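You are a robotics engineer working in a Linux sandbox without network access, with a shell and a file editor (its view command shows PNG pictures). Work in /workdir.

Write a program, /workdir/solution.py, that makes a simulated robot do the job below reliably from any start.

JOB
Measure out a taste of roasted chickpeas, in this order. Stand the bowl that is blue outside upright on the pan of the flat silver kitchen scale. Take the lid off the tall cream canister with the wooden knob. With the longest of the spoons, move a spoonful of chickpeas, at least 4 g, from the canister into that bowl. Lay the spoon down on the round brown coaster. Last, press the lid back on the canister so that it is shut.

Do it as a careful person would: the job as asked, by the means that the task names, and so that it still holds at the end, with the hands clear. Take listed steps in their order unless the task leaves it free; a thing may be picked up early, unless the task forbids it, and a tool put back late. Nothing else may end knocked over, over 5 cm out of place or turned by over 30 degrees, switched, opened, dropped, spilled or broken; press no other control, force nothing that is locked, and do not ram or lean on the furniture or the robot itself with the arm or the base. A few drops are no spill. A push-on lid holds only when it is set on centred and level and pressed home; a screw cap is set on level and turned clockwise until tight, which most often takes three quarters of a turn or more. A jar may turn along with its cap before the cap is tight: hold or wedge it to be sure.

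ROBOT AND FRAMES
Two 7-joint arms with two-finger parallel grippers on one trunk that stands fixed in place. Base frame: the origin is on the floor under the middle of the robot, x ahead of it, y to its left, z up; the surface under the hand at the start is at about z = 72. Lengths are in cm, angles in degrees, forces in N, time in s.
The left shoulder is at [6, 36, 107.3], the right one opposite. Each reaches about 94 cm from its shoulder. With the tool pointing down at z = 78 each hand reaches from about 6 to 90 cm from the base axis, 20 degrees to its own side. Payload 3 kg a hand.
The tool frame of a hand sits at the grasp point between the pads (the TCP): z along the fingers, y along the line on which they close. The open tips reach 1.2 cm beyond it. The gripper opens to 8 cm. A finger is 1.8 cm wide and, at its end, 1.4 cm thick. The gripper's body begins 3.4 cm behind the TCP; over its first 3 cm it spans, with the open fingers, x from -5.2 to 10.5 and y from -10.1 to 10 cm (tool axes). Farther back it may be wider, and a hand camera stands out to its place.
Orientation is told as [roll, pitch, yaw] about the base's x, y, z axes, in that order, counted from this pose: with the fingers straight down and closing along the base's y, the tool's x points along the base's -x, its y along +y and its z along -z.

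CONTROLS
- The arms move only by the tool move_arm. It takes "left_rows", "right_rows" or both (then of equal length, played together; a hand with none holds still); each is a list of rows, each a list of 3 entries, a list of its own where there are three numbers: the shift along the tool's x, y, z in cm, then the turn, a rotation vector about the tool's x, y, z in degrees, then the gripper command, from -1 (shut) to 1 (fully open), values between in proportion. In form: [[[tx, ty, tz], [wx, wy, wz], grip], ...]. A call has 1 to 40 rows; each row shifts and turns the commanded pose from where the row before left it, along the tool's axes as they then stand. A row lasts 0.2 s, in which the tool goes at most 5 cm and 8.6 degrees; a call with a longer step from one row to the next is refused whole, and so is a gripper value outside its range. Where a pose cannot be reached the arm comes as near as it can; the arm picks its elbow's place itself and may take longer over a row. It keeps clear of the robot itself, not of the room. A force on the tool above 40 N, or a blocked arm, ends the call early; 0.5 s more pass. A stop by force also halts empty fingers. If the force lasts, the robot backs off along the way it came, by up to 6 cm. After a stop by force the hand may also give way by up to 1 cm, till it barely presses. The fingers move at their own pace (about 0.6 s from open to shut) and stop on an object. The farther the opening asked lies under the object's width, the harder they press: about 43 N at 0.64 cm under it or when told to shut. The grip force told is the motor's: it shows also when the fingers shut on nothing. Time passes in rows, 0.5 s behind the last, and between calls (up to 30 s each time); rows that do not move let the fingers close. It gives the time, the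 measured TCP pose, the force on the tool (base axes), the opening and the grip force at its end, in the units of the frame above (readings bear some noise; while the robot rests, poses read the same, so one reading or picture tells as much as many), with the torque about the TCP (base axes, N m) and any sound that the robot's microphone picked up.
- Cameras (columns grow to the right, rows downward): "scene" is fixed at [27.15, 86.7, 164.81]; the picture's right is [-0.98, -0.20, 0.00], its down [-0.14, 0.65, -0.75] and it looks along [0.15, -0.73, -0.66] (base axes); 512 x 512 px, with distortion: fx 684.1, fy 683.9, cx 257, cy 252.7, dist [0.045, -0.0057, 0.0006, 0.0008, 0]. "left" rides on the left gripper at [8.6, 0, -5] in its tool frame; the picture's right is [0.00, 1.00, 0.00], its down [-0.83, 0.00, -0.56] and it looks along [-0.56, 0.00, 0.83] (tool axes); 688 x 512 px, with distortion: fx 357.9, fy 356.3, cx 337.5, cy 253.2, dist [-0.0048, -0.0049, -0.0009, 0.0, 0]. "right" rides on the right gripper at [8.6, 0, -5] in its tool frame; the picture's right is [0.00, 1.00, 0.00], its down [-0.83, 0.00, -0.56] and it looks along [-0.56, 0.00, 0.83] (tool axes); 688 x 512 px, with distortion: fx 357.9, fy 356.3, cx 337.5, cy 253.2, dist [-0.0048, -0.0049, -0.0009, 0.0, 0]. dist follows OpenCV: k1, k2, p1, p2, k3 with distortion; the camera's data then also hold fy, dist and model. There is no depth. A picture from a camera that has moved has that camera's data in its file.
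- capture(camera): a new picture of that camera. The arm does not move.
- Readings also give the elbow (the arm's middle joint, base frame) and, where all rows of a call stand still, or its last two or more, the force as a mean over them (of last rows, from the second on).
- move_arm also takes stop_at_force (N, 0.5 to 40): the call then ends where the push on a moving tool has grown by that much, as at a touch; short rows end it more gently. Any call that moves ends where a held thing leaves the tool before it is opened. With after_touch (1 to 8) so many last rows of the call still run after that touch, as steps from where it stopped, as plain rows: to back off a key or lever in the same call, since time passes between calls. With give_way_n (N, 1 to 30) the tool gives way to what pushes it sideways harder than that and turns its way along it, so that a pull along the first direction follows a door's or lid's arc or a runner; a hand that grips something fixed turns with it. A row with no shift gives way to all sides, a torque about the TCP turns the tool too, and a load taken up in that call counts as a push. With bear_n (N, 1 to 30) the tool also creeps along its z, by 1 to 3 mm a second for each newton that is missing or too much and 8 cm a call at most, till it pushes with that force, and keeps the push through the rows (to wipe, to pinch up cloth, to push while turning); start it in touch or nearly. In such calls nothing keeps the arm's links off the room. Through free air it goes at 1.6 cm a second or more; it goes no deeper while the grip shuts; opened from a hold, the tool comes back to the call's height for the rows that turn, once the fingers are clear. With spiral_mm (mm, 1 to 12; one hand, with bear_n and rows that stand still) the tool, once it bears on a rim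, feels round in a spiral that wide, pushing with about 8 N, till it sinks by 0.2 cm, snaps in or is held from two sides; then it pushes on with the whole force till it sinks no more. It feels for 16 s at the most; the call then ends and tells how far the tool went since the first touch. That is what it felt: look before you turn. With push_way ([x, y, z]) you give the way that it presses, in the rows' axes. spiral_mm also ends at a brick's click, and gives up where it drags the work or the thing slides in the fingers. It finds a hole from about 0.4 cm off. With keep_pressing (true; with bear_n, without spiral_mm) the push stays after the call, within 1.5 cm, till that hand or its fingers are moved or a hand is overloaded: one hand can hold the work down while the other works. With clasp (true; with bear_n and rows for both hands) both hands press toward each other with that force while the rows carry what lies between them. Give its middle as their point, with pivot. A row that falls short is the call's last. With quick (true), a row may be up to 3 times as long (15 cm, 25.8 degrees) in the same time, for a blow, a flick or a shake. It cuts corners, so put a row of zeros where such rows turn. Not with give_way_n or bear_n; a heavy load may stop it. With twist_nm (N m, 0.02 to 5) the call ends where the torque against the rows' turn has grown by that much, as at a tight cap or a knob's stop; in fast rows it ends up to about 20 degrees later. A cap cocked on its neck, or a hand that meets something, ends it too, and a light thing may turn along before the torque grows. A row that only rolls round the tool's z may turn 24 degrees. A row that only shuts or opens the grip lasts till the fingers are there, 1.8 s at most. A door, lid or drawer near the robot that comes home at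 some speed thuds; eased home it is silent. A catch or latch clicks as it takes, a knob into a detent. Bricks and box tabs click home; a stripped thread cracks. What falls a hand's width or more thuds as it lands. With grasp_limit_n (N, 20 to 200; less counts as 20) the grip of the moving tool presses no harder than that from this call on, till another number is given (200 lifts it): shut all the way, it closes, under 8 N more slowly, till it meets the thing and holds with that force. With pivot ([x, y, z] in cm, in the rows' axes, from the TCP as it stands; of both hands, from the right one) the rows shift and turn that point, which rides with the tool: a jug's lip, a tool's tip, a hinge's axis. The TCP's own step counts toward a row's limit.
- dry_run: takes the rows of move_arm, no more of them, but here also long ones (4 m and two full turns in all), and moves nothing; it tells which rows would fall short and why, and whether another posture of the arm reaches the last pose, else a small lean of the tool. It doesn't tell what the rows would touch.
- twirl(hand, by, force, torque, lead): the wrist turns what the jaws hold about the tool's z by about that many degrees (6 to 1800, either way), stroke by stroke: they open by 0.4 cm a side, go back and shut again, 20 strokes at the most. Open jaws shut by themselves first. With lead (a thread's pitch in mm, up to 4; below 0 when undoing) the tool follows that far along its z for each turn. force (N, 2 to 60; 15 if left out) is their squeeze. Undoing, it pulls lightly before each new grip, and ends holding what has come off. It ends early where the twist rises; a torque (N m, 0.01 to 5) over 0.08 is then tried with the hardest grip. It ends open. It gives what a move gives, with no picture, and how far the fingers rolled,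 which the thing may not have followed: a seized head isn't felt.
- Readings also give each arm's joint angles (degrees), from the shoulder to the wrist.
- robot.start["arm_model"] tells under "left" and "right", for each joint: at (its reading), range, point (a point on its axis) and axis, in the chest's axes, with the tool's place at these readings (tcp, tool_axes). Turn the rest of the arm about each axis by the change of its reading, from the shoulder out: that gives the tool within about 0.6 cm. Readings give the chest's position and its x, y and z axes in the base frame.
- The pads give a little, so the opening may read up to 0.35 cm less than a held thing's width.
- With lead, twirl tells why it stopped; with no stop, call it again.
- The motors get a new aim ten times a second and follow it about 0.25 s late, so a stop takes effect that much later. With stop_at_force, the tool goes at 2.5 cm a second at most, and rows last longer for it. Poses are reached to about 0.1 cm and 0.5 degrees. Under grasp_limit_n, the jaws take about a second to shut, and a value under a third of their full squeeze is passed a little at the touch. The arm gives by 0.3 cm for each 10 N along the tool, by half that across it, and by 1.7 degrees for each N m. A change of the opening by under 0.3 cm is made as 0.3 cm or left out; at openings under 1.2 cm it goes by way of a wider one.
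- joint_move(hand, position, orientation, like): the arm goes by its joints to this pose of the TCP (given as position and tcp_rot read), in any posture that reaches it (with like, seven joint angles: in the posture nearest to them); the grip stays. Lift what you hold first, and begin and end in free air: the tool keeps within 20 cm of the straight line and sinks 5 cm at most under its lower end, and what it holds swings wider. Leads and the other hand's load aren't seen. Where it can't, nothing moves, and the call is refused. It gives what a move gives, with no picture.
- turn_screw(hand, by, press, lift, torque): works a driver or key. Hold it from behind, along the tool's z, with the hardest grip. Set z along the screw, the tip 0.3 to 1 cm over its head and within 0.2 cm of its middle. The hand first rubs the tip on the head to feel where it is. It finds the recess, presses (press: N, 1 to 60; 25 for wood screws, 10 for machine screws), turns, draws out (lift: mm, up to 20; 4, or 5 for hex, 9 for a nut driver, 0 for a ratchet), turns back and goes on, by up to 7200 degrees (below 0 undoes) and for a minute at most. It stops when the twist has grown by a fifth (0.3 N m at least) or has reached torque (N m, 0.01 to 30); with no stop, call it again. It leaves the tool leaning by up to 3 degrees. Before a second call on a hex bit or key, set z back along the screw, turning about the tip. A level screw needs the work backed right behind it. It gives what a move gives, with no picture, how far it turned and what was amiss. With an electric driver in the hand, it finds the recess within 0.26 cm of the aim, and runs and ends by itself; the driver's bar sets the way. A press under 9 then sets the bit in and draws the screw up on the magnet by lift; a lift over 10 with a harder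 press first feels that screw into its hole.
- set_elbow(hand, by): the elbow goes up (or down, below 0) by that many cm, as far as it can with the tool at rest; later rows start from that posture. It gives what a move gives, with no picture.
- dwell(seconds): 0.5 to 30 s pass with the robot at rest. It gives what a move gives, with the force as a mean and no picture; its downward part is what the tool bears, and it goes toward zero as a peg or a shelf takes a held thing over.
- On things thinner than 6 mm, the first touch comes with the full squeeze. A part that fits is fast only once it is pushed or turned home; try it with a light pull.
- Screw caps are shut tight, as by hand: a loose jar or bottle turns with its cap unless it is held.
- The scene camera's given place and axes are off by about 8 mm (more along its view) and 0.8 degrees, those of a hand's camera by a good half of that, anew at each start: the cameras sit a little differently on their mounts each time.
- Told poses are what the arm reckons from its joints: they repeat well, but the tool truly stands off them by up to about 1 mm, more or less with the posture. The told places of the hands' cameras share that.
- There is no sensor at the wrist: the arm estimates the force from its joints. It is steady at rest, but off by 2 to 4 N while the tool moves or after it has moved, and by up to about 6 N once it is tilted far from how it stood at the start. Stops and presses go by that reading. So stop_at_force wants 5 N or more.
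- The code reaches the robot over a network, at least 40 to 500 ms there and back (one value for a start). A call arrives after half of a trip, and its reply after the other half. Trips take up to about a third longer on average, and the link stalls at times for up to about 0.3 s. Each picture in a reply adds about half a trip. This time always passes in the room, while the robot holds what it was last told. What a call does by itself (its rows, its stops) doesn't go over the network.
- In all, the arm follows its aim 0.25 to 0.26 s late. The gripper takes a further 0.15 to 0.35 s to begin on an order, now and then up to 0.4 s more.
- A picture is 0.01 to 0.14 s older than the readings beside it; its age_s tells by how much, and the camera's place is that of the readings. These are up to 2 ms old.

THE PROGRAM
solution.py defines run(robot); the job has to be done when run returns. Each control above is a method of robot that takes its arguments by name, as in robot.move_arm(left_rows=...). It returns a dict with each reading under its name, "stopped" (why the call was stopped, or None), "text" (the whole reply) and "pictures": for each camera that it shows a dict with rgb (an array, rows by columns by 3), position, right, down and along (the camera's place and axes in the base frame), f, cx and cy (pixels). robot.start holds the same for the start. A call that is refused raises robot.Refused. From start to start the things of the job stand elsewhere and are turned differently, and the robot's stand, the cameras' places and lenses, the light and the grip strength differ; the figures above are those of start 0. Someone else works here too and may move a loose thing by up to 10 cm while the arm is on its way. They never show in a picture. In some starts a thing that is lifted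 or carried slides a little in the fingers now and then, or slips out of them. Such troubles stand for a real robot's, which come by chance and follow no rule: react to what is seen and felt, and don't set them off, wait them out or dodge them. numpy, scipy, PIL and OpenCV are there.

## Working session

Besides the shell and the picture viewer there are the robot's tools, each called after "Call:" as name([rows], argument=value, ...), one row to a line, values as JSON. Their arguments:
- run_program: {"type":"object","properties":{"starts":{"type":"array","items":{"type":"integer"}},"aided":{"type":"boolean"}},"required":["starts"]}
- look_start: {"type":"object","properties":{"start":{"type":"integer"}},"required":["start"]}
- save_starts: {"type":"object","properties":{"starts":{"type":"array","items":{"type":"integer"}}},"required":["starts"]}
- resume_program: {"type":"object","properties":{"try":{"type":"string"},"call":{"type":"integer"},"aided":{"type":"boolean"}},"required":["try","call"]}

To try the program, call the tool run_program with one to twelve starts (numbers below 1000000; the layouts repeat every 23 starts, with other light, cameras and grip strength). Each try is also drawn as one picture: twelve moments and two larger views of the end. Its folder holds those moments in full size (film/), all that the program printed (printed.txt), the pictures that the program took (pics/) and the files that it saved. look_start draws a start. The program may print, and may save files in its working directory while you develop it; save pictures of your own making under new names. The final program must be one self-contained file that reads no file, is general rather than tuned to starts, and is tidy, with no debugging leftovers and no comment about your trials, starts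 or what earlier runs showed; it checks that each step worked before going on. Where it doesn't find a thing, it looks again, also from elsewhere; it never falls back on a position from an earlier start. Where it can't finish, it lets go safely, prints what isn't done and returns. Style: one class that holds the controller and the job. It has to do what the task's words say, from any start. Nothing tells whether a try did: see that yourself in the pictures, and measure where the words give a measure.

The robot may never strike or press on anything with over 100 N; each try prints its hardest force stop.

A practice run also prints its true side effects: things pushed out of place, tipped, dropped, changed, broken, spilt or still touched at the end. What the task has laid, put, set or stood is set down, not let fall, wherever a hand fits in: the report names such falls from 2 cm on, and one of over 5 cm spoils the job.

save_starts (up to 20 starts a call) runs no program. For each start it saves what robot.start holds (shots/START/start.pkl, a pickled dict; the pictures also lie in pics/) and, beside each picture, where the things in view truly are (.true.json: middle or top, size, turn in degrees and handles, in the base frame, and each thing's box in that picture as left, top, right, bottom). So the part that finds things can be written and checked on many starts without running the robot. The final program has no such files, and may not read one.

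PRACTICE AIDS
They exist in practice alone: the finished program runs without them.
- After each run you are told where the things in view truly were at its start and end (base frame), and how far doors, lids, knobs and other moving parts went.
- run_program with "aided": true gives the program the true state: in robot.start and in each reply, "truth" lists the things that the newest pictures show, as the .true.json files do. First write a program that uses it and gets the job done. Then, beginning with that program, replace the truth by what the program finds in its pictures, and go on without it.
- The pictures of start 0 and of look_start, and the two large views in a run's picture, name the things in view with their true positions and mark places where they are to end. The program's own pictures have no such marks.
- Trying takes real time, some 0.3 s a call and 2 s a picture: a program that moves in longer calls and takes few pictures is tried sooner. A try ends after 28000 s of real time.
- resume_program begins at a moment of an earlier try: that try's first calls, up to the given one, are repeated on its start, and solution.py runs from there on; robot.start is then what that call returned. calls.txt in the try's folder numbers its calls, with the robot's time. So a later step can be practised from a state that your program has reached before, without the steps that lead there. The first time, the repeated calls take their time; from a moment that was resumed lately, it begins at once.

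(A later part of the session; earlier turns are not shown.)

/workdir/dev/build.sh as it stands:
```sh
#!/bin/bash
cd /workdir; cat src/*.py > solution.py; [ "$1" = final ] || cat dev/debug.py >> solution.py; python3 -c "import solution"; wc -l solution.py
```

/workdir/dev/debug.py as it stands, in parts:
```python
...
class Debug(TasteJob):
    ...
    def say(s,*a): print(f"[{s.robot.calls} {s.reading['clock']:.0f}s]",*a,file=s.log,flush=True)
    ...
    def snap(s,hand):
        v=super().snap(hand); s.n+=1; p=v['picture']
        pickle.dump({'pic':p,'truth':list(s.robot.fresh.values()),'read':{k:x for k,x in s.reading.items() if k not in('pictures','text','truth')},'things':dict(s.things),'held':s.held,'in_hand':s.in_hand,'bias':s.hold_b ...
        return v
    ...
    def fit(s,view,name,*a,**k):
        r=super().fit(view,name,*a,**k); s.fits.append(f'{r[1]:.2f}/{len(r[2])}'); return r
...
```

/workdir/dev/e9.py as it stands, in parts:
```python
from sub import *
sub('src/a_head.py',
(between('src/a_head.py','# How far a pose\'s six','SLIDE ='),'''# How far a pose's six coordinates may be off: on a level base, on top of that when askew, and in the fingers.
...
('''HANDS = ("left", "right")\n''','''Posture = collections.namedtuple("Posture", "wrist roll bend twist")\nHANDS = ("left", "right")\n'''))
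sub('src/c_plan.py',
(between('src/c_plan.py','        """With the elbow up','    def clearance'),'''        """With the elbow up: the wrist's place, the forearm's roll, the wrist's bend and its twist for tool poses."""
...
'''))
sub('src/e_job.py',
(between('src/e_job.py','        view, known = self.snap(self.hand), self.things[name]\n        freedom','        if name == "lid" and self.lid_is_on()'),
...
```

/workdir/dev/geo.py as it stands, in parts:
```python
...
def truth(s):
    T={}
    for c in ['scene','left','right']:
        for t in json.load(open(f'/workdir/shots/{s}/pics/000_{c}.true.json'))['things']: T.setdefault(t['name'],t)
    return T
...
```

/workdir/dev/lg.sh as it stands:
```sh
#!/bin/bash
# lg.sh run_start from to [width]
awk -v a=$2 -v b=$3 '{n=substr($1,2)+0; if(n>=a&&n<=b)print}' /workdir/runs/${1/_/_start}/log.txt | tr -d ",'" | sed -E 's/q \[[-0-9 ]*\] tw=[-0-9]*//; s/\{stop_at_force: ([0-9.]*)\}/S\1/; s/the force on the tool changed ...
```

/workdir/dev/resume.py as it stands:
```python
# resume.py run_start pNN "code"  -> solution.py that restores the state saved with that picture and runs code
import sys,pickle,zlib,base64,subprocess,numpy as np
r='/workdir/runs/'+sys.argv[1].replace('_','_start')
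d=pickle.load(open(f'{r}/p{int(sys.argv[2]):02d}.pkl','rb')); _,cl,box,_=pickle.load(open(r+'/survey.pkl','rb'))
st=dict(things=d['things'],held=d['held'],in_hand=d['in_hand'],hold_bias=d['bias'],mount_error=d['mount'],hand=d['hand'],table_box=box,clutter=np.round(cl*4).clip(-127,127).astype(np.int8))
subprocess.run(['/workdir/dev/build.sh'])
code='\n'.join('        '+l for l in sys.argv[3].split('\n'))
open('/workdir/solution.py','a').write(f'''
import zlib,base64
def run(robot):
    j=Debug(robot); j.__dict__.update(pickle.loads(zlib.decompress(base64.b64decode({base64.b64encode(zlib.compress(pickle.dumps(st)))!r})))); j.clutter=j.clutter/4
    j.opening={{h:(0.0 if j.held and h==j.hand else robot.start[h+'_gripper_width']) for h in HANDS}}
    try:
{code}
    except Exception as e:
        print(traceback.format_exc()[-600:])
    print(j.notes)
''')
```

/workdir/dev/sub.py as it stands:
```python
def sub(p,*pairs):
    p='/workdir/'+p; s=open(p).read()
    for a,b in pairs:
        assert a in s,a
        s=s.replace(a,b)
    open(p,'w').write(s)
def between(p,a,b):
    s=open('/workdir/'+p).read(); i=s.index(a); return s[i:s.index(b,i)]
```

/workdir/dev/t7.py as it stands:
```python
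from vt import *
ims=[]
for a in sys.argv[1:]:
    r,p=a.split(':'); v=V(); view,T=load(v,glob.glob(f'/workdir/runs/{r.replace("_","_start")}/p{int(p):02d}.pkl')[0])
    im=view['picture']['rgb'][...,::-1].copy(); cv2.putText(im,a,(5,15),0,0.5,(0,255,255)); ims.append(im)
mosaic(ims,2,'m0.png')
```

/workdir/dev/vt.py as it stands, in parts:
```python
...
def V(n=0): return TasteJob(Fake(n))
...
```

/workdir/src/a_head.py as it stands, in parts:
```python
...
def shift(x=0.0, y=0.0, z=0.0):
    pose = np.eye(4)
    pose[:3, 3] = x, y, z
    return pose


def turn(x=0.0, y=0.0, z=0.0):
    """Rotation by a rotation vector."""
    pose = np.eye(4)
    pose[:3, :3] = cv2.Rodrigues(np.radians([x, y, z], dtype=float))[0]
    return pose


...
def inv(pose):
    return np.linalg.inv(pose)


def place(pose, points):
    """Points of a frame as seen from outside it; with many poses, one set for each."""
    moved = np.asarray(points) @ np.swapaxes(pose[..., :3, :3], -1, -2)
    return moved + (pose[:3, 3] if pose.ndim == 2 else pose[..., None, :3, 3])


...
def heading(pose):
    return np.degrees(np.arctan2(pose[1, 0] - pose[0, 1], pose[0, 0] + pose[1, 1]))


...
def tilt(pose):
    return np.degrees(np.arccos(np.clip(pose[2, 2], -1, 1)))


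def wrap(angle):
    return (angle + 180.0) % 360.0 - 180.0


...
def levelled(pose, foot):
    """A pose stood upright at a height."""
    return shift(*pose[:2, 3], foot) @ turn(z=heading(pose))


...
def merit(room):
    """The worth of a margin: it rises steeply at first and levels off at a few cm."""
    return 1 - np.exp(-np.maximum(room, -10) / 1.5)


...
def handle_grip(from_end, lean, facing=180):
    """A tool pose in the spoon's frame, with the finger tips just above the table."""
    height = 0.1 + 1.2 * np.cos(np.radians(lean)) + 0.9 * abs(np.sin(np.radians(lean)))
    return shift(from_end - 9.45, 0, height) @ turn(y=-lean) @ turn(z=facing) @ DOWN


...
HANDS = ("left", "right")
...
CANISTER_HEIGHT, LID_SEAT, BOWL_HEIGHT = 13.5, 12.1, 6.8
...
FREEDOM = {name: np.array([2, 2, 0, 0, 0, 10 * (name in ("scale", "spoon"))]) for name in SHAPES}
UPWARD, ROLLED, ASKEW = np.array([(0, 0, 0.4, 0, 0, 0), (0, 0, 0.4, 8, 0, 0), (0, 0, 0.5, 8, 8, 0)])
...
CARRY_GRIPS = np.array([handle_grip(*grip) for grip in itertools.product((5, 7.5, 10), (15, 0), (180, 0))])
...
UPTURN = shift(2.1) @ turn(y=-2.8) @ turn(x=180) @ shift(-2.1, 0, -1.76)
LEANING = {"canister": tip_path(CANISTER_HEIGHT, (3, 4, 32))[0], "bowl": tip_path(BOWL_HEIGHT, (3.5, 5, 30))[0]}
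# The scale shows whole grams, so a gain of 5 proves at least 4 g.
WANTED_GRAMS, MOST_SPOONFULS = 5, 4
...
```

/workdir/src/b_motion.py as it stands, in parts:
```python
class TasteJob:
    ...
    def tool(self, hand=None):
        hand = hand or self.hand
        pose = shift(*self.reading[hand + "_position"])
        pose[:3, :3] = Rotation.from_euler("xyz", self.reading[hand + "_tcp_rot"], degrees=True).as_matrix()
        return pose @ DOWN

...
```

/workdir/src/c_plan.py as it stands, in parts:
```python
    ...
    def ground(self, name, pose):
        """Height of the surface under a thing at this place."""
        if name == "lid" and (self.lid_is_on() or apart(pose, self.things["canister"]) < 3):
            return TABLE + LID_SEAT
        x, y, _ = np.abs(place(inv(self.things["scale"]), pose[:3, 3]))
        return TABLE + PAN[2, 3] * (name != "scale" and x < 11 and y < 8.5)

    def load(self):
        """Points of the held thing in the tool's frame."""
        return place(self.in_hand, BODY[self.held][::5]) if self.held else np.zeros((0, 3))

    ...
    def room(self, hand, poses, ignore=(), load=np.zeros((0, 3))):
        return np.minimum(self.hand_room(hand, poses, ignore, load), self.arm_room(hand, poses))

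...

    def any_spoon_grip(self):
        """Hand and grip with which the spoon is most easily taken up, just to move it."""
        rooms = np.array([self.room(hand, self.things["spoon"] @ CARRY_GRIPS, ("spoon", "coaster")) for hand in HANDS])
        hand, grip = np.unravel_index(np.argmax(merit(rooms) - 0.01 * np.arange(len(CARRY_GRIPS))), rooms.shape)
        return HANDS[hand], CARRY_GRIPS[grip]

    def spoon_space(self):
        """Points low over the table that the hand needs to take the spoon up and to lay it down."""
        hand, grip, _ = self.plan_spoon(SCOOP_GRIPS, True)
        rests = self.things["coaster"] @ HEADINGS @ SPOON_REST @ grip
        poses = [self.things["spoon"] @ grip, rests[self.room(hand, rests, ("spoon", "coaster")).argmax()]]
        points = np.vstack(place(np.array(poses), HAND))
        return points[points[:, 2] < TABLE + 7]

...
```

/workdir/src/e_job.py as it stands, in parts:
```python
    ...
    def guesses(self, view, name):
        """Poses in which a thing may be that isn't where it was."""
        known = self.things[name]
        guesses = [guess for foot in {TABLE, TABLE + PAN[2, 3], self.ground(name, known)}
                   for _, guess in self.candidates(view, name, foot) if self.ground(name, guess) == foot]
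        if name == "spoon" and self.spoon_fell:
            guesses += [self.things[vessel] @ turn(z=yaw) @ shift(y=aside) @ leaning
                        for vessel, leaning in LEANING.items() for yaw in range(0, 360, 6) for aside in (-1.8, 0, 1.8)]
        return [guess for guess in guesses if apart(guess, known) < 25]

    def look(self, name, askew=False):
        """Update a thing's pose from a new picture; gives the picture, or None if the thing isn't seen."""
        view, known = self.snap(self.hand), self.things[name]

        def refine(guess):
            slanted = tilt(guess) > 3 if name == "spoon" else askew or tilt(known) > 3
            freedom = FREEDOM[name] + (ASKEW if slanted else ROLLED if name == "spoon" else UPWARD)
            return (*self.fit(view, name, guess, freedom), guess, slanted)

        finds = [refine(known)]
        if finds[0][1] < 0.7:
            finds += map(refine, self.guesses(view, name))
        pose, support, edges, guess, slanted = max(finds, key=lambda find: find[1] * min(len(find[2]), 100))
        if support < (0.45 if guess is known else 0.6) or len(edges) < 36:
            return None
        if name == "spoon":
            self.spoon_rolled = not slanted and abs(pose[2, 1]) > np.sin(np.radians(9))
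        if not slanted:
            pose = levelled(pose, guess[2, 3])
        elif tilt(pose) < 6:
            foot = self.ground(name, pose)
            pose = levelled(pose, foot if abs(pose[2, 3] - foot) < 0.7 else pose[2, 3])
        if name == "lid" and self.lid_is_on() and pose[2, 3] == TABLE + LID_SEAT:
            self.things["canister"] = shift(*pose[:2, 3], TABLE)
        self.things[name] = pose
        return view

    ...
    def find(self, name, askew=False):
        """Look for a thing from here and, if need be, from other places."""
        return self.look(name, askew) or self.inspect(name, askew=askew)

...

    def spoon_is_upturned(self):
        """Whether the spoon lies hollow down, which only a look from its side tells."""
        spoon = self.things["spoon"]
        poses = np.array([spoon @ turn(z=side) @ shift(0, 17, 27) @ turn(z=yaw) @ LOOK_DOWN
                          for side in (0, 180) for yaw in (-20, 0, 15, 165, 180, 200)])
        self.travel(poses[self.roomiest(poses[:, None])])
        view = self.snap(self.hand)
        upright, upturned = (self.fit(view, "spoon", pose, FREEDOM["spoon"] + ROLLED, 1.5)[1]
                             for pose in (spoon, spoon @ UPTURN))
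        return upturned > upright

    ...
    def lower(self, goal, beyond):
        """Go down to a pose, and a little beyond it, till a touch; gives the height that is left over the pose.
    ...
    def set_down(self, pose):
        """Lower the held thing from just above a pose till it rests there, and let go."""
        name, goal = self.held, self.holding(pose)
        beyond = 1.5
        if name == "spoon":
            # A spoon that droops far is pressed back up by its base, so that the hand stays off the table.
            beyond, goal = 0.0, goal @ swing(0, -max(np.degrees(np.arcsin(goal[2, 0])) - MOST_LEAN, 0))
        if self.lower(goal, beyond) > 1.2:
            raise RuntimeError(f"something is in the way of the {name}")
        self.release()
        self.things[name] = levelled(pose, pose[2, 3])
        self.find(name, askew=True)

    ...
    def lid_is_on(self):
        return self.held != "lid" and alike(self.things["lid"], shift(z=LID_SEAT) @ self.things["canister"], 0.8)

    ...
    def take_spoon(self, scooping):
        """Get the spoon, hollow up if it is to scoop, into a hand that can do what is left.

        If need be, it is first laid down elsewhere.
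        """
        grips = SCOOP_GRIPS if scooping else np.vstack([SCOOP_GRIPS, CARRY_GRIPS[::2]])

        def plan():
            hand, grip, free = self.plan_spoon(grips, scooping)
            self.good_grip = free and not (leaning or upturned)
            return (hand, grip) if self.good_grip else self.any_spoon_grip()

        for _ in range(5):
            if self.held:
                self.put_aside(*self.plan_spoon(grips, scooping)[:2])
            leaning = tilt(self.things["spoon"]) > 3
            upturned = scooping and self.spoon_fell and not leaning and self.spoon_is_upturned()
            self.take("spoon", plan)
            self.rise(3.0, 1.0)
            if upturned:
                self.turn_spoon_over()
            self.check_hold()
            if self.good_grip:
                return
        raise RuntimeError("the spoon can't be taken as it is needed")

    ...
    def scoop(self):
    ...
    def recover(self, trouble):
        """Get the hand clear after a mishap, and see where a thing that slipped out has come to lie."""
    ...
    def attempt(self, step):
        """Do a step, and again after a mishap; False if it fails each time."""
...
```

```bash
cd /workdir && dev/lg.sh 019_70 17 50 140; dev/lg.sh 019_70 50 405 140 | grep -E "FORCE|grasp |moved=[1-9]|False" | cut -c1-125 | head -24
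```

```text
[17 135s] DROP [ 1.1 0.6 16.4]
[18 137s] mv l 4 [57.57 -8.94 95.55] d=0.01/0.0 F [-0.2 -0.6 -0.7] w 0.0 
[18 137s] STEP <lambda>
[18 137s] RECOVER 
[19 139s] mv l 3 [57.57 -8.94 95.54] d=0.01/0.1 F [-0.2 -0.6 -0.6] w 2.58 
[20 141s] mv l 6 [57.55 -8.89 103.47] d=0.09/0.0 F [2.3 -2.1 0.3] w 2.58 
[21 141s] look p07 spoon True [0.49/30 0.73/22 0.75/129 0.77/23] moved=2.63 err=[-0.26 -0.19 0.78] tilt=49/26 yaw=-1
[21 141s] STEP <lambda>
[22 152s] mv l 26 [61.1 -8.31 102.48] d=0.10/0.2 F [-1.2 -0.6 -0.1] w 2.58 
[23 152s] look p08 spoon True [0.81/91] moved=0.31 err=[-0.62 -0.47 0.76] tilt=48/26 yaw=1
[24 154s] mv l 1 [60.69 -8.57 99.47] d=0.03/0.1 F [-0.9 -0.6 0.4] w 2.58 
[25 158s] mv l 15 S7.0 [60.65 -8.58 92.48] d=0.07/0.2 F [-0.4 -0.3 0.6] w 2.58 
[26 158s] look p09 spoon True [0.65/100 0.71/132 0.71/25 0.97/56] moved=0.17 err=[-0.92 -0.67 1.02] tilt=32/27 yaw=0
[27 165s] mv l 4 [60.68 -8.56 102.48] d=0.04/0.1 F [0.6 -1.4 -0.7] w 2.58 
[28 165s] look p10 spoon True [0.75/100] moved=0.31 err=[-0.62 -0.48 1.18] tilt=36/27 yaw=1
[29 167s] mv l 2 [60.04 -8.96 102.28] d=0.06/0.4 F [-0.9 -0.7 -0.3] w 2.58 
[30 167s] look p11 spoon True [0.76/97] moved=0.10 err=[-0.57 -0.44 1.54] tilt=33/27 yaw=1
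[31 168s] mv l 1 [60.07 -8.91 99.4] d=0.07/0.5 F [-1.1 1.1 0.9] w 2.58 
[32 172s] mv l 15 S7.0 [60.01 -9.02 92.19] d=0.20/0.3 F [0.7 -0.3 1.0] w 2.58 
[33 172s] look p12 spoon True [0.85/138] moved=0.67 err=[-0.09 -0.08 0.08] tilt=28/27 yaw=1
[34 174s] mv l 4 [59.99 -9.04 102.23] d=0.05/0.1 F [0.1 -0.3 -0.8] w 2.58 
[35 174s] look p13 spoon True [0.80/102] moved=0.15 err=[-0.17 -0.18 0.56] tilt=29/28 yaw=0
[36 180s] mv l 26 [60.24 -8.9 101.15] d=0.08/0.3 F [-0.5 -0.7 0.1] w 2.58 
[37 180s] look p14 spoon True [0.93/139] moved=1.07 err=[0.72 0.44 -0.16] tilt=37/28 yaw=1
[38 182s] mv l 1 [61.67 -7.96 97.95] d=0.12/0.1 F [-0.7 -0.1 1.0] w 2.58 
[39 186s] mv l 15 S7.0 [61.47 -8.02 90.82] d=0.13/0.1 F [0.2 -1.1 1.1] w 2.58 
[40 186s] look p15 spoon True [0.89/238] moved=1.02 err=[-0.04 -0.15 -1.05] tilt=42/28 yaw=-1
[41 188s] mv l 4 [61.54 -7.99 100.8] d=0.08/0.0 F [0.1 -1.2 -0.5] w 2.58 
[42 188s] look p16 spoon True [0.95/141] moved=0.22 err=[0.19 0.04 -1.19] tilt=50/28 yaw=1
[43 195s] mv l 27 [61.69 -7.89 100.53] d=0.04/0.2 F [0.2 -0.2 0.4] w 2.58 
[44 195s] look p17 spoon True [0.70/83] moved=0.47 err=[-0.26 -0.16 -0.4] tilt=49/28 yaw=2
[45 196s] mv l 1 [61.12 -8.18 98.25] d=0.06/0.4 F [-0.4 0.3 1.8] w 2.58 
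[46 200s] mv l 15 S7.0 [61.12 -8.26 91.18] d=0.13/0.2 F [-0.9 0.1 1.1] w 2.58 
[47 200s] look p18 spoon True [0.67/109 0.85/23 0.88/22 0.88/23] moved=0.75 err=[-1.08 -0.71 1.77] tilt=28/29 yaw=0
[48 206s] mv l 4 [61.15 -8.19 101.2] d=0.08/0.1 F [-0.1 -1.2 -0.7] w 2.58 
[49 206s] look p19 spoon True [0.85/121] moved=0.74 err=[-0.43 -0.25 1.73] tilt=33/29 yaw=0
[49 206s] ERROR the spoon could not be grasped [<lambda>:1399 take_spoon:1162 take:962]
[49 206s] RECOVER 
[50 213s] mv l 27 [60.36 -8.94 102.61] d=0.14/0.2 F [0.1 -0.7 -1.1] w 2.58 
[51 213s] look p20 spoon True [0.96/124] moved=1.45 err=[0.8 0.39 0.63] tilt=32/29 yaw=1
[60 234s] look p24 spoon True [0.95/119] moved=1.26 err=[0.74 0.45 0.46] tilt=35/30 yaw=1
[76 263s] look p31 spoon True [0.90/123] moved=1.18 err=[0.8 0.45 0.17] tilt=36/31 yaw=0
[79 269s] look p32 spoon True [0.91/246] moved=1.04 err=[0.07 -0.07 -1.34] tilt=48/31 yaw=-1
[88 285s] look p36 spoon False [0.75/28] moved=0.00 err=[0.03 0.06 -1.99] tilt=47/31 yaw=-2
[93 295s] look p38 spoon False [0.81/32] moved=0.00 err=[0.6 -0.18 -1.98] tilt=50/31 yaw=-7
[96 301s] look p39 spoon False [0.74/35] moved=0.00 err=[0.6 -0.18 -1.98] tilt=50/31 yaw=-7
[102 316s] look p41 spoon False [0.79/34] moved=0.00 err=[0.65 0.27 -2.08] tilt=55/32 yaw=-2
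[104 318s] look p42 spoon False [0.77/26] moved=0.00 err=[0.65 0.27 -2.08] tilt=55/32 yaw=-2
[109 329s] look p44 spoon False [0.80/23] moved=0.00 err=[1.22 -0.01 -2.67] tilt=53/32 yaw=-9
[112 335s] look p45 spoon True [0.59/32 0.49/83 0.62/20 0.64/111] moved=2.63 err=[-1.59 -0.92 1.53] tilt=32/32 yaw=-2
[114 348s] look p46 spoon True [0.70/79] moved=1.41 err=[-0.33 -0.23 0.63] tilt=33/32 yaw=-0
[119 360s] look p48 spoon True [0.87/250] moved=1.07 err=[-0.18 -0.26 -0.74] tilt=51/32 yaw=-1
[128 376s] look p52 spoon False [0.76/23] moved=0.00 err=[0.21 0.09 -2.21] tilt=48/32 yaw=-1
[133 387s] look p54 spoon False [0.78/32] moved=0.00 err=[0.59 -0.24 -2.06] tilt=51/32 yaw=-6
[136 393s] look p55 spoon False [0.74/35] moved=0.00 err=[0.59 -0.24 -2.06] tilt=51/32 yaw=-6
[144 410s] look p58 spoon False [0.80/31] moved=0.00 err=[0.71 0.57 -3.05] tilt=50/33 yaw=-0
[149 422s] look p60 spoon False [0.77/30] moved=0.00 err=[1.17 -0.11 -2.91] tilt=51/33 yaw=-7
[152 428s] look p61 spoon True [0.65/32 0.49/61 0.49/82 0.60/97] moved=2.16 err=[-1.09 -0.67 1.06] tilt=35/33 yaw=-2
[164 460s] look p66 spoon True [0.77/235] moved=1.13 err=[-0.21 -0.37 -0.74] tilt=51/32 yaw=0
[173 476s] look p70 spoon False [0.80/34] moved=0.00 err=[0.12 -0.15 -1.95] tilt=52/32 yaw=5
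[178 487s] look p72 spoon False [0.79/34] moved=0.00 err=[0.6 -0.26 -1.97] tilt=53/32 yaw=1
[186 504s] look p75 spoon False [0.77/31] moved=0.00 err=[1.02 0.17 -2.93] tilt=51/32 yaw=3
[191 516s] look p77 spoon False [0.77/30] moved=0.00 err=[1.19 -0.07 -2.64] tilt=52/32 yaw=0
```

```bash
cd /workdir && cat > /tmp/ed7.py <<'E'
import os,sys; os.chdir('/workdir'); sys.path.insert(0,'dev')
from sub import *
sub('src/e_job.py',
(between('src/e_job.py','    def look(self','        if name == "lid" and self.lid_is_on() and pose'),'''    def look(self, name, askew=False):
        """Update a thing's pose from a new picture; gives the picture, or None if the thing isn't seen."""
        view, known = self.snap(self.hand), self.things[name]
        askew = askew or tilt(known) > 3

        def refine(guess):
            loose = ROLLED * (tilt(guess) < 3) if name == "spoon" else ASKEW if askew else UPWARD
            return (guess, *self.fit(view, name, guess, FREEDOM[name] + loose))

        finds = [refine(known)]
        if finds[0][2] < 0.7:
            finds += map(refine, self.guesses(view, name))
        guess, pose, support, edges = max(finds, key=lambda find: find[2] * min(len(find[3]), 100))
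        if support < (0.45 if guess is known else 0.6) or len(edges) < 36:
            return None
        if name == "spoon":
            self.spoon_rolled = tilt(guess) < 3 and abs(pose[2, 1]) > np.sin(np.radians(9))
            pose = levelled(pose, guess[2, 3]) if tilt(guess) < 3 else pose
        elif not askew:
            pose[2, 3] = guess[2, 3]
        elif tilt(pose) < 6:
            foot = self.ground(name, pose)
            pose = levelled(pose, foot if abs(pose[2, 3] - foot) < 0.7 else pose[2, 3])
'''),
('if self.good_grip else self.any_spoon_grip()','if self.good_grip else self.any_spoon_grip(END_GRIPS if leaning else CARRY_GRIPS)'),
('if self.lower(goal, beyond) > 1.2:','if self.lower(goal, beyond) > 1.5:'))
sub('src/c_plan.py',(between('src/c_plan.py','    def any_spoon_grip','    def spoon_space'),'''    def any_spoon_grip(self, grips):
        """Hand and grip with which the spoon is most easily taken up, just to move it."""
        rooms = np.array([self.room(hand, self.things["spoon"] @ grips, ("spoon", "coaster")) for hand in HANDS])
        hand, grip = np.unravel_index(np.argmax(merit(rooms) - 0.01 * np.arange(len(grips))), rooms.shape)
        return HANDS[hand], grips[grip]

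'''))
sub('src/a_head.py',
(between('src/a_head.py','LEANING = ','# The scale shows whole'),'''LEANING = {"canister": shift(-5.2, 0, CANISTER_HEIGHT) @ turn(y=30) @ shift(0.8, 0, -1.14),
           "bowl": shift(-7.4, 0, BOWL_HEIGHT) @ turn(y=29) @ shift(4.5, 0, -0.5)}
'''),
('GAP = {','END_GRIPS = np.array([handle_grip(2.5, lean, facing) for lean in (15, 0) for facing in (180, 0)])\nGAP = {'))
E
python3 /tmp/ed7.py; cd dev; cat > t33.py <<'E'
from vt import *
for r,ps in (('015_start50',(40,42,43,44,46,47)),('019_start70',(7,8,9,14,15,36,38,41,45))):
  for p in ps:
    v=V(); view,T=load(v,f'/workdir/runs/{r}/p{p:02d}.pkl'); t=T['spoon']; t0=time.time(); v.spoon_fell=True
    v.things['spoon']=levelled(v.things['spoon'],72); L=[]; f=v.fit
    v.fit=lambda *a,**k:(L.append(f(*a,**k)),L[-1])[1]
    r_=v.look('spoon',True); q=v.things['spoon']; b=max(L,key=lambda x:x[1]*min(100,len(x[2])))
    print(p,t['tilt'],r_ is not None,round(b[1],2),len(b[2]),(place(q,(0,0,.9))-t['centre']).round(1).tolist(),round(wrap(heading(q)-t['yaw'])),round(tilt(q)),round(np.degrees(q[2,1])))
E
python3 t33.py
```

```text
40 32 True 0.9 168 [-0.1, -0.0, -0.3] 0 30 -1
42 33 True 0.75 131 [-0.3, 0.1, -0.3] 2 30 -2
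43 34 True 0.8 129 [-0.2, -0.1, -0.4] 1 30 -3
44 34 True 0.66 105 [-0.2, 0.0, -0.3] 1 30 -3
46 34 True 0.85 153 [-0.2, -0.2, -0.3] 1 30 -3
47 34 True 0.82 131 [-0.3, 0.0, -0.2] 1 30 -3
7 26 True 0.82 124 [0.0, -0.0, -0.4] 0 30 -1
8 26 True 0.63 82 [-0.1, -0.0, -0.4] 0 30 0
9 27 True 0.75 49 [-0.4, -0.4, -12.1] 1 0 0
14 28 True 0.93 139 [0.3, 0.1, -0.6] 0 30 0
15 28 True 0.79 205 [-0.4, -0.4, -0.0] 1 30 -3
36 31 True 0.61 88 [-0.6, -0.3, -0.0] 0 30 -1
38 31 True 0.61 86 [-0.3, -0.2, -0.1] 0 30 -1
41 32 True 0.83 186 [-0.8, -0.6, 0.2] -1 30 -1
45 32 False 0.55 92 [0.5, -0.4, -11.8] -9 0 0
```

```bash
cd /workdir && cat > dev/droploop.sh <<'E'
#!/bin/bash
# droploop.sh run_start pNN fill seed lo hi count
python3 /workdir/dev/resume.py $1 $2 "j.fill=$3; j.empty_grams=333; rng=np.random.default_rng($4)
for k in range($7):
    if not j.attempt(lambda: j.take_spoon(True)): break
    j.drop_at=int(rng.integers($5,$6))
    try: j.scoop(); print('no drop'); break
    except RuntimeError as e:
        j.say('CAUSE',e)
        if not j.attempt(lambda: j.recover(str(e))): break
        t=j.robot.truth['spoon']; print(k,j.robot.calls,t['centre'],t['tilt'])
else: j.attempt(j.serve)"
E
chmod +x dev/droploop.sh; dev/droploop.sh 017_70 21 5.1 1 10 40 6
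```

```text
1393 solution.py
```

Call:
resume_program(try="017_start70", call=67, aided=true)

```text
start 70: the program ran to its end; ended at 1054 s after 334 calls; force stops 0; side effects: dessert spoon was dropped, not set down; spoon was let fall 8 cm into its place; picture: runs/020_start70/film.png
truly, at the start (base frame, cm): rinsing bowl middle [38.5, 17.4, 75.4], turned 91.0 degrees; kitchen scale pan top [50.8, -21.0, 73.8], turned -90.0 degrees; chickpea canister middle [66.4, -3.8, 78.7], turned -56.0 degrees; spoon middle [44.7, 4.8, 72.9], turned -4.0 degrees; coaster middle [77.6, 17.9, 72.3], turned 10.0 degrees; lid middle [66.4, -3.8, 86.3], turned -56.0 degrees; kitchen scale middle [49.0, -21.0, 72.9], turned -90.0 degrees; kitchen scale tare button middle [40.4, -26.5, 73.9], slid to -0.0 (shut 0.0, open 0.2); mug middle [71.4, 38.2, 84.4], turned -114.0 degrees; mug middle [78.3, 37.5, 84.4], turned -128.0 degrees; saucer middle [67.5, -30.5, 72.9], turned -90.0 degrees; paper napkin middle [72.5, 49.9, 81.2], its own corners [[65.7, 56.6, 83.7], [65.4, 43.0, 83.4], [80.4, 43.1, 80.8], [80.4, 56.7, 80.8]], 100% lying open; paper napkin middle [72.5, 49.9, 81.0], its own corners [[65.7, 56.7, 83.5], [65.4, 43.1, 83.2], [80.4, 43.2, 80.7], [80.4, 56.8, 80.7]], 98% lying open; paper napkin middle [72.5, 49.9, 80.9], its own corners [[65.6, 56.6, 83.3], [65.4, 43.1, 83.1], [80.4, 43.1, 80.6], [80.4, 56.7, 80.6]], 100% lying open; paper napkin middle [72.5, 49.9, 80.8], its own corners [[65.6, 56.7, 83.2], [65.4, 43.1, 82.9], [80.4, 43.2, 80.5], [80.4, 56.8, 80.5]], 97% lying open; teaspoon middle [78.0, -31.0, 72.7], turned 93.0 degrees
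truly, at the end (base frame, cm): rinsing bowl middle [50.8, -20.8, 77.2], turned -14.0 degrees; kitchen scale pan top [50.8, -21.0, 73.8], turned -90.0 degrees; chickpea canister middle [66.4, -3.8, 78.7], turned -56.0 degrees; spoon middle [63.0, -5.8, 84.7], turned 29.0 degrees; coaster middle [77.6, 17.9, 72.3], turned 10.0 degrees; kitchen scale middle [49.0, -21.0, 72.9], turned -90.0 degrees; kitchen scale tare button middle [40.4, -26.5, 73.9], slid to -0.0 (shut 0.0, open 0.2); saucer middle [67.5, -30.5, 72.9], turned -90.0 degrees; lid middle [53.3, 18.0, 74.2], turned -56.0 degrees; teaspoon middle [78.0, -31.0, 72.7], turned 93.0 degrees; teaspoon middle [82.0, -31.0, 72.7], turned 86.0 degrees
truly, parts that move: kitchen scale tare button slides from 0 (shut) to 2 (open) mm: -0 at the start, -0 to -0 on the way, -0 at the end
0 21 [61.7, -6.7, 85.4] 31
Trouble: the spoon could not be grasped.
Trouble: the spoon could not be grasped.
Trouble: the spoon could not be grasped.
Trouble: the spoon could not be grasped.
Trouble: the spoon could not be grasped.
Trouble: the spoon could not be grasped.
['spoon moved 2@21']
```

```bash
cd /workdir && dev/lg.sh 020_70 17 45 125
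```

```text
[17 135s] DROP [ 1.1 0.6 16.4]
[18 137s] mv l 4 [57.5 -9.0 95.61] d=0.00/0.0 F [-0.5 -1.2 -0.2] w 0.0 
[18 137s] CAUSE the spoon slipped out of the fingers
[18 137s] STEP <lambda>
[18 137s] RECOVER 
[19 139s] mv l 3 [57.5 -9.0 95.61] d=0.00/0.0 F [-0.5 -1.2 -0.1] w 2.58 
[20 141s] mv l 6 [57.48 -8.94 103.56] d=0.08/0.0 F [2.1 -1.3 -0.6] w 2.58 
[21 141s] look p07 spoon True [0.46/22 0.74/23 0.75/120 0.77/24] moved=2.14 err=[0.46 0.13 -0.28] tilt=30/31 yaw=1
[21 141s] STEP <lambda>
[22 152s] mv l 26 [57.19 -9.44 102.11] d=0.05/0.4 F [-1.0 0.6 -0.8] w 2.58 
[23 152s] look p08 spoon True [0.64/73 0.56/28 0.57/27 0.61/69] moved=0.31 err=[0.08 0.02 -0.11] tilt=30/32 yaw=-0
[24 158s] mv l 1 [56.86 -9.37 99.24] d=0.07/0.3 F [0.6 -0.8 -0.3] w 2.58 
[25 161s] mv l 14 S7.0 [56.85 -9.45 92.26] d=0.03/0.3 F [0.5 -1.3 0.1] w 2.58 
[26 161s] look p09 spoon True [0.73/99] moved=0.12 err=[0.04 0.13 -0.17] tilt=30/32 yaw=1
[27 166s] mv l 17 S6 [56.95 -9.44 88.34] d=0.13/0.6 F [0.0 -0.4 1.4] w 2.58 
[28 167s] mv l 1 [56.96 -9.49 88.46] d=0.06/0.0 F [-0.3 -1.2 0.1] w 2.58 
[29 169s] mv l 3 [56.96 -9.49 88.45] d=0.01/0.0 F [-0.2 -1.3 0.1] w 1.14 
[31 171s] mv l 3 [56.96 -9.49 88.45] d=0.00/0.0 F [-0.3 -1.2 0.1] w 2.62 
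[32 173s] mv l 5 [56.93 -9.45 101.49] d=0.06/0.1 F [0.0 -1.3 0.6] w 2.62 
[33 173s] look p11 spoon False [0.00/6 0.57/64 0.59/24 0.63/33] moved=0.00 err=[-0.45 -0.2 -12.4] tilt=0/33 yaw=1
[35 182s] mv l 18 [55.56 -9.17 94.13] d=0.03/0.1 F [1.3 -1.7 0.8] w 2.62 
[36 182s] look p12 spoon True [0.00/6 0.56/40 0.71/27 0.76/176] moved=0.18 err=[0.11 0.09 -0.18] tilt=30/33 yaw=2
[36 182s] grasp p12 spoon False [0.00/6 0.55/31 0.36/31 0.71/27 0.27/58 0.23/54 0.23/53 0.27/57 0.28/64 0.24/55 0.28/60 0.33/
[37 192s] mv l 18 [57.21 -9.58 102.1] d=0.10/0.2 F [-0.4 -0.8 -1.2] w 2.62 
[38 192s] look p13 spoon False [0.54/59 0.56/31 0.58/31 0.62/31] moved=0.00 err=[0.11 0.09 -0.18] tilt=30/34 yaw=2
[40 202s] mv l 20 [56.15 -7.0 106.29] d=0.07/0.4 F [0.8 -1.1 0.5] w 2.62 
[41 202s] look p14 spoon True [0.79/110] moved=0.04 err=[0.13 0.05 -0.18] tilt=30/34 yaw=1
[42 207s] mv l 20 [57.21 -9.44 99.19] d=0.09/0.3 F [0.5 -0.6 0.1] w 2.62 
[43 211s] mv l 15 S7.0 [57.2 -9.43 92.03] d=0.09/0.1 F [-0.2 -0.6 0.7] w 2.62 
[44 211s] look p15 spoon True [0.68/95 0.61/67 0.62/25 0.68/94] moved=0.08 err=[0.22 0.05 -0.22] tilt=30/34 yaw=-0
[45 220s] mv l 17 S6 [57.12 -9.33 88.03] d=0.10/0.3 F [0.0 -0.4 1.1] w 2.62 
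```

```bash
cd /workdir && cat > /tmp/ed8.py <<'E'
import os,sys; os.chdir('/workdir'); sys.path.insert(0,'dev')
from sub import *
sub('src/e_job.py',
('''            view, known = self.snap(self.hand), self.things[name]
            pose, support, _ = self.fit(view, name, known, FREEDOM[name] + UPWARD)
''','''            known = self.things[name]
            if name == "spoon" and self.spoon_is_leaning():
                self.held, self.in_hand, self.hold_bias = name, inv(self.tool()) @ known, np.eye(4)
                return True
            view = self.snap(self.hand)
            pose, support, _ = self.fit(view, name, known, FREEDOM[name] + UPWARD)
'''),
('leaning = tilt(self.things["spoon"]) > 3','leaning = self.spoon_is_leaning()'),
('    def spoon_is_upturned(self):','''    def spoon_is_leaning(self):
        return tilt(self.things["spoon"]) > 3

    def spoon_is_upturned(self):'''))
E
python3 /tmp/ed8.py; dev/droploop.sh 017_70 21 5.1 1 10 40 6
```

```text
1400 solution.py
```

Call:
resume_program(try="017_start70", call=67, aided=true)

```text
start 70: the program ran to its end; ended at 769 s after 393 calls; force stops 2, the hardest at 40 N; side effects: dessert spoon was dropped, not set down; something was spilt; spoon was let fall 9 cm into its place; picture: runs/021_start70/film.png
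truly, at the start (base frame, cm): rinsing bowl middle [38.5, 17.4, 75.4], turned 91.0 degrees; kitchen scale pan top [50.8, -21.0, 73.8], turned -90.0 degrees; chickpea canister middle [66.4, -3.8, 78.7], turned -56.0 degrees; spoon middle [44.7, 4.8, 72.9], turned -4.0 degrees; coaster middle [77.6, 17.9, 72.3], turned 10.0 degrees; lid middle [66.4, -3.8, 86.3], turned -56.0 degrees; kitchen scale middle [49.0, -21.0, 72.9], turned -90.0 degrees; kitchen scale tare button middle [40.4, -26.5, 73.9], slid to -0.0 (shut 0.0, open 0.2); mug middle [71.4, 38.2, 84.4], turned -114.0 degrees; mug middle [78.3, 37.5, 84.4], turned -128.0 degrees; saucer middle [67.5, -30.5, 72.9], turned -90.0 degrees; paper napkin middle [72.5, 49.9, 81.2], its own corners [[65.7, 56.6, 83.7], [65.4, 43.0, 83.4], [80.4, 43.1, 80.8], [80.4, 56.7, 80.8]], 100% lying open; paper napkin middle [72.5, 49.9, 81.0], its own corners [[65.7, 56.7, 83.5], [65.4, 43.1, 83.2], [80.4, 43.2, 80.7], [80.4, 56.8, 80.7]], 98% lying open; paper napkin middle [72.5, 49.9, 80.9], its own corners [[65.6, 56.6, 83.3], [65.4, 43.1, 83.1], [80.4, 43.1, 80.6], [80.4, 56.7, 80.6]], 100% lying open; paper napkin middle [72.5, 49.9, 80.8], its own corners [[65.6, 56.7, 83.2], [65.4, 43.1, 82.9], [80.4, 43.2, 80.5], [80.4, 56.8, 80.5]], 97% lying open; teaspoon middle [78.0, -31.0, 72.7], turned 93.0 degrees
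truly, at the end (base frame, cm): rinsing bowl middle [50.8, -20.8, 77.2], turned -14.0 degrees; kitchen scale pan top [50.8, -21.0, 73.8], turned -90.0 degrees; chickpea canister middle [67.0, -4.3, 78.7], turned -52.0 degrees; spoon middle [57.1, -2.5, 72.9], turned -133.0 degrees; coaster middle [77.6, 17.9, 72.3], turned 10.0 degrees; kitchen scale middle [49.0, -21.0, 72.9], turned -90.0 degrees; lid middle [53.3, 18.0, 74.2], turned -56.0 degrees; kitchen scale tare button middle [40.4, -26.5, 73.9], slid to -0.0 (shut 0.0, open 0.2); saucer middle [67.5, -30.5, 72.9], turned -90.0 degrees; teaspoon middle [78.0, -31.0, 72.7], turned 93.0 degrees; teaspoon middle [82.0, -31.0, 72.7], turned 86.0 degrees
truly, parts that move: kitchen scale tare button slides from 0 (shut) to 2 (open) mm: -0 at the start, -0 to -0 on the way, -0 at the end
0 21 [61.7, -6.5, 85.4] 30
1 63 [63.3, 0.9, 85.5] 35
2 107 [63.6, 0.6, 85.3] 37
3 145 [41.0, 3.0, 72.9] 14
4 171 [53.1, 2.2, 72.9] 17
5 220 [52.1, -7.1, 72.9] 17
Trouble: the spoon could not be grasped.
Trouble: the spoon could not be grasped.
Trouble: the spoon could not be grasped.
Trouble: the spoon slipped out of the fingers.
Trouble: the spoon could not be grasped.
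Trouble: the spoon could not be grasped.
['spoon moved 2@21', 'upturned False', 'spoon moved 2@63', 'upturned False', 'spoon moved 2@107', 'upturned False', 'spoon moved 9@145', 'upturned False', 'upturned False', 'upturned False', 'spoon moved 2@197', 'spoon moved 6@220', 'upturned False', 'upturned False', 'upturned False', 'upturned False', 'spoon moved 7@337', 'upturned False', 'upturned False']
```

```bash
cd /workdir; dev/lg.sh 021_70 0 400 400 | grep -E "DROP|ERROR|40 N|over 40|above|grasp |UPTURNED|blocked" | cut -c1-165 | head -40; grep -n "stopped\|force" runs/021_start70/printed.txt | head
```

```text
[9 122s] grasp p03 spoon True [0.94/194 0.97/199] err=[0.04 -0.06 0.0] tilt=0/0 yaw=-1 in_hand [2.56 0.03 3.61] bias [0.06 0.01 0.17] [-0. -1.4 0. ]
[17 135s] DROP [ 1.1 0.6 16.4]
[29 168s] grasp p09 spoon True [] err=[-0.04 0.0 0.01] tilt=30/31 yaw=0 in_hand [-6.11 0.01 2.33] bias [0. 0. 0.] [0. 0. 0.]
[41 188s] UPTURNED p13 False [0.67/88 0.42/59] err=[-0.0 -0.01 0.0] tilt=0/0 yaw=-0
[51 211s] grasp p16 spoon True [0.98/181 0.99/180] err=[-0.0 -0.06 0.0] tilt=0/0 yaw=-0 in_hand [ 3.91 -0.02 3.04] bias [0.08 0.01 0.32] [ 0. -3. -0.1]
[59 224s] DROP [ 0.4 -0.6 15.8]
[72 255s] grasp p22 spoon True [] err=[0.42 -0.51 -0.48] tilt=30/35 yaw=0 in_hand [-6.1 0.03 2.33] bias [0. 0. 0.] [0. 0. 0.]
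[84 274s] UPTURNED p26 False [0.84/142 0.46/79] err=[0.38 -0.23 0.0] tilt=0/0 yaw=0
[94 298s] grasp p29 spoon True [0.98/178 0.99/182] err=[0.09 -0.05 0.0] tilt=0/0 yaw=0 in_hand [3.74 0.02 3.08] bias [0.08 0.01 0.29] [-0. -2.7 0. ]
[103 313s] DROP [ 0.2 -0.3 13.1]
[116 343s] grasp p35 spoon True [] err=[0.69 -0.63 -0.65] tilt=30/38 yaw=1 in_hand [-6.21 -0.06 2.48] bias [0. 0. 0.] [0. 0. 0.]
[128 363s] UPTURNED p39 False [0.64/82 0.44/60] err=[0.49 -0.31 0.0] tilt=0/4 yaw=0
[138 386s] grasp p42 spoon True [0.98/178 0.99/179] err=[0.08 -0.06 0.0] tilt=0/4 yaw=0 in_hand [3.67 0.08 3.04] bias [0.07 0. 0.26] [ 0. -2.4 -0.1]
[148 400s] UPTURNED p45 False [0.77/137 0.58/107] err=[0.05 -0.09 0.0] tilt=0/14 yaw=0
[163 425s] grasp p49 spoon True [0.98/179 0.99/182] err=[0.07 -0.1 0.0] tilt=0/0 yaw=-0 in_hand [ 3.73 -0.03 3.09] bias [0.08 0.02 0.31] [ 0. -2.9 -0.1]
[167 433s] DROP [-6.2 -0.9 18.4]
[174 445s] UPTURNED p52 False [0.86/142 0.46/79] err=[0.27 0.21 0.0] tilt=0/17 yaw=0
[184 468s] grasp p55 spoon True [0.99/184 0.99/182] err=[0.47 -0.77 0.0] tilt=0/10 yaw=-1 in_hand [0.6 0.05 1.38] bias [0.05 0. 0.02] [-0. 0.1 -0. ]
[195 488s] UPTURNED p59 False [0.65/116 0.64/116] err=[1.69 -0.89 0.0] tilt=0/15 yaw=1
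[212 524s] grasp p64 spoon True [0.99/186 0.99/187] err=[-0.02 -0.08 -0.1] tilt=0/1 yaw=-1 in_hand [3.7 0.05 3.05] bias [ 0.06 -0. 0.28] [-0. -2.7 0. ]
[216 532s] DROP [-0.4 2. 18.9]
[223 544s] UPTURNED p67 False [0.82/109 0.36/53] err=[-0.12 -0.23 0.0] tilt=0/17 yaw=-1
[247 578s] ERROR the spoon could not be grasped [serve:1230 take_spoon:1172 take:968]
[252 584s] UPTURNED p76 False [0.82/108 0.69/91] err=[0.04 -0.16 0.0] tilt=0/17 yaw=-1
[276 614s] ERROR the spoon could not be grasped [serve:1230 take_spoon:1172 take:968]
[281 621s] UPTURNED p85 False [0.79/105 0.63/84] err=[0.05 -0.18 0.0] tilt=0/17 yaw=-1
[305 650s] ERROR the spoon could not be grasped [serve:1230 take_spoon:1172 take:968]
[310 657s] UPTURNED p94 False [0.78/105 0.67/89] err=[-0.02 -0.15 0.0] tilt=0/17 yaw=-1
[331 690s] grasp p100 spoon True [0.97/151 0.99/160] err=[-0.12 -0.03 0.0] tilt=0/4 yaw=0 in_hand [4.3 0.06 1.33] bias [ 0.06 -0.02 0.55] [ 0. -5.4 0.1]
[334 695s] ERROR the spoon slipped out of the fingers [serve:1230 take_spoon:1169 put_aside:1094 carry:1055 travel:385 go:328 move:325 play:299 send:1356 send:289]
[340 706s] UPTURNED p103 False [0.83/138 0.47/80] err=[-0.06 -0.04 0.0] tilt=0/4 yaw=-0
[344 712s] mv l 14 S7.0 [56.69 -2.98 82.06] d=5.76/0.3 F [1.8 -0.7 -0.2] w 2.58 row 4 (left hand): the force on the tool passed its limit at 40 N (the
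[364 734s] ERROR the spoon could not be grasped [serve:1230 take_spoon:1172 take:968]
[369 740s] UPTURNED p112 False [0.80/132 0.49/83] err=[-0.04 -0.04 0.0] tilt=0/4 yaw=0
[385 760s] mv l 14 S7.0 [56.73 -2.96 82.03] d=5.73/0.2 F [0.0 -0.6 0.9] w 2.58 row 4 (left hand): the force on the tool passed its limit at 40 N (the
[393 768s] ERROR the spoon could not be grasped [serve:1230 take_spoon:1172 take:968]
```

```bash
cd /workdir && dev/lg.sh 021_70 216 250 150
```

```text
[216 532s] DROP [-0.4 2. 18.9]
[217 534s] mv l 4 [53.81 -8.39 89.59] d=0.00/0.0 F [1.8 -2.2 -1.7] w 0.0 
[217 534s] CAUSE the spoon slipped out of the fingers
[217 534s] STEP <lambda>
[217 534s] RECOVER 
[218 535s] mv l 3 [53.81 -8.39 89.59] d=0.00/0.0 F [1.7 -2.2 -1.6] w 2.58 
[219 537s] mv l 6 [53.84 -8.44 97.63] d=0.07/0.1 F [1.1 -2.2 -1.9] w 2.58 
[220 537s] look p66 spoon True [0.19/19 0.61/61 0.73/85 0.77/36] moved=6.06 err=[-0.12 -0.23 0.0] tilt=0/17 yaw=-1
[220 537s] STEP serve
[222 544s] mv l 7 [50.86 -23.87 91.4] d=0.11/0.2 F [2.6 -0.2 -0.6] w 2.58 
[223 544s] UPTURNED p67 False [0.82/109 0.36/53] err=[-0.12 -0.23 0.0] tilt=0/17 yaw=-1
[224 551s] mv l 28 [56.29 -5.85 86.35] d=0.13/0.4 F [1.3 -1.2 0.2] w 2.58 
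[225 551s] look p68 spoon True [0.90/145] moved=0.15 err=[0.03 -0.25 0.0] tilt=0/17 yaw=-0
[226 553s] mv l 1 [56.41 -5.94 83.3] d=0.07/0.3 F [0.5 0.3 -0.3] w 2.58 
[227 555s] mv l 15 S7.0 [56.29 -5.93 80.94] d=4.64/0.4 F [2.0 -1.2 1.3] w 2.58 row 7 (left hand): FORCE
[228 556s] mv l 4 [56.29 -5.91 90.84] d=0.10/0.1 F [-0.7 -0.9 -1.3] w 2.58 
[229 556s] look p69 spoon True [0.91/128] moved=0.08 err=[0.04 -0.17 0.0] tilt=0/17 yaw=-1
[230 558s] mv l 3 [56.43 -5.97 86.4] d=0.14/0.3 F [1.0 -0.4 -0.3] w 2.58 
[231 558s] look p70 spoon True [0.90/145] moved=0.05 err=[-0.01 -0.2 0.0] tilt=0/17 yaw=-1
[232 560s] mv l 1 [56.28 -5.84 83.3] d=0.06/0.3 F [0.2 -0.6 -1.1] w 2.58 
[233 562s] mv l 15 S7.0 [56.36 -5.93 80.98] d=4.68/0.3 F [0.7 -1.3 -0.3] w 2.58 row 7 (left hand): FORCE
[234 564s] mv l 4 [56.28 -5.88 90.94] d=0.10/0.1 F [0.1 -1.1 -0.8] w 2.58 
[235 564s] look p71 spoon True [0.86/129] moved=0.04 err=[0.02 -0.2 0.0] tilt=0/17 yaw=-1
[236 566s] mv l 3 [56.38 -5.95 86.35] d=0.06/0.5 F [0.0 -0.9 -0.7] w 2.58 
[237 566s] look p72 spoon True [0.90/145] moved=0.04 err=[-0.01 -0.22 0.0] tilt=0/17 yaw=-1
[238 567s] mv l 1 [56.32 -5.9 83.35] d=0.05/0.1 F [-0.2 -1.2 0.5] w 2.58 
[239 569s] mv l 15 S7.0 [56.34 -5.86 80.93] d=4.63/0.2 F [-0.2 -1.2 0.7] w 2.58 row 7 (left hand): FORCE
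[240 571s] mv l 4 [56.35 -5.83 90.94] d=0.03/0.1 F [1.2 -0.1 -1.4] w 2.58 
[241 571s] look p73 spoon True [0.91/129] moved=0.09 err=[0.05 -0.15 0.0] tilt=0/17 yaw=-1
[242 573s] mv l 3 [56.37 -5.93 86.31] d=0.06/0.1 F [0.6 -0.9 0.8] w 2.58 
[243 573s] look p74 spoon True [0.90/145] moved=0.07 err=[0.0 -0.21 0.0] tilt=0/17 yaw=-1
[244 574s] mv l 1 [56.33 -5.91 83.31] d=0.01/0.2 F [-0.2 -1.7 0.5] w 2.58 
[245 576s] mv l 15 S7.0 [56.29 -5.89 80.94] d=4.64/0.3 F [-0.1 -0.6 -0.6] w 2.58 row 7 (left hand): FORCE
[246 578s] mv l 4 [56.32 -5.83 90.97] d=0.07/0.4 F [0.1 -0.4 -0.3] w 2.58 
[247 578s] look p75 spoon True [0.88/129] moved=0.06 err=[0.04 -0.16 0.0] tilt=0/17 yaw=-1
[247 578s] ERROR the spoon could not be grasped [serve:1230 take_spoon:1172 take:968]
[247 578s] RECOVER 
[248 580s] mv l 3 [56.31 -5.85 90.97] d=0.02/0.1 F [-0.3 -1.2 -0.3] w 2.58 
[249 582s] mv l 6 [56.39 -5.84 98.97] d=0.08/0.0 F [0.8 -1.2 -0.4] w 2.58 
```

```bash
cd /workdir/dev && python3 t7.py 021_70:10 021_70:23 021_70:36 021_70:38 021_70:66 021_70:102; python3 -c "
import cv2; i=cv2.imread('m0.png'); cv2.imwrite('m0.png',cv2.resize(i,None,fx=.72,fy=.72,interpolation=cv2.INTER_AREA))"
```

```text
(no output)
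```

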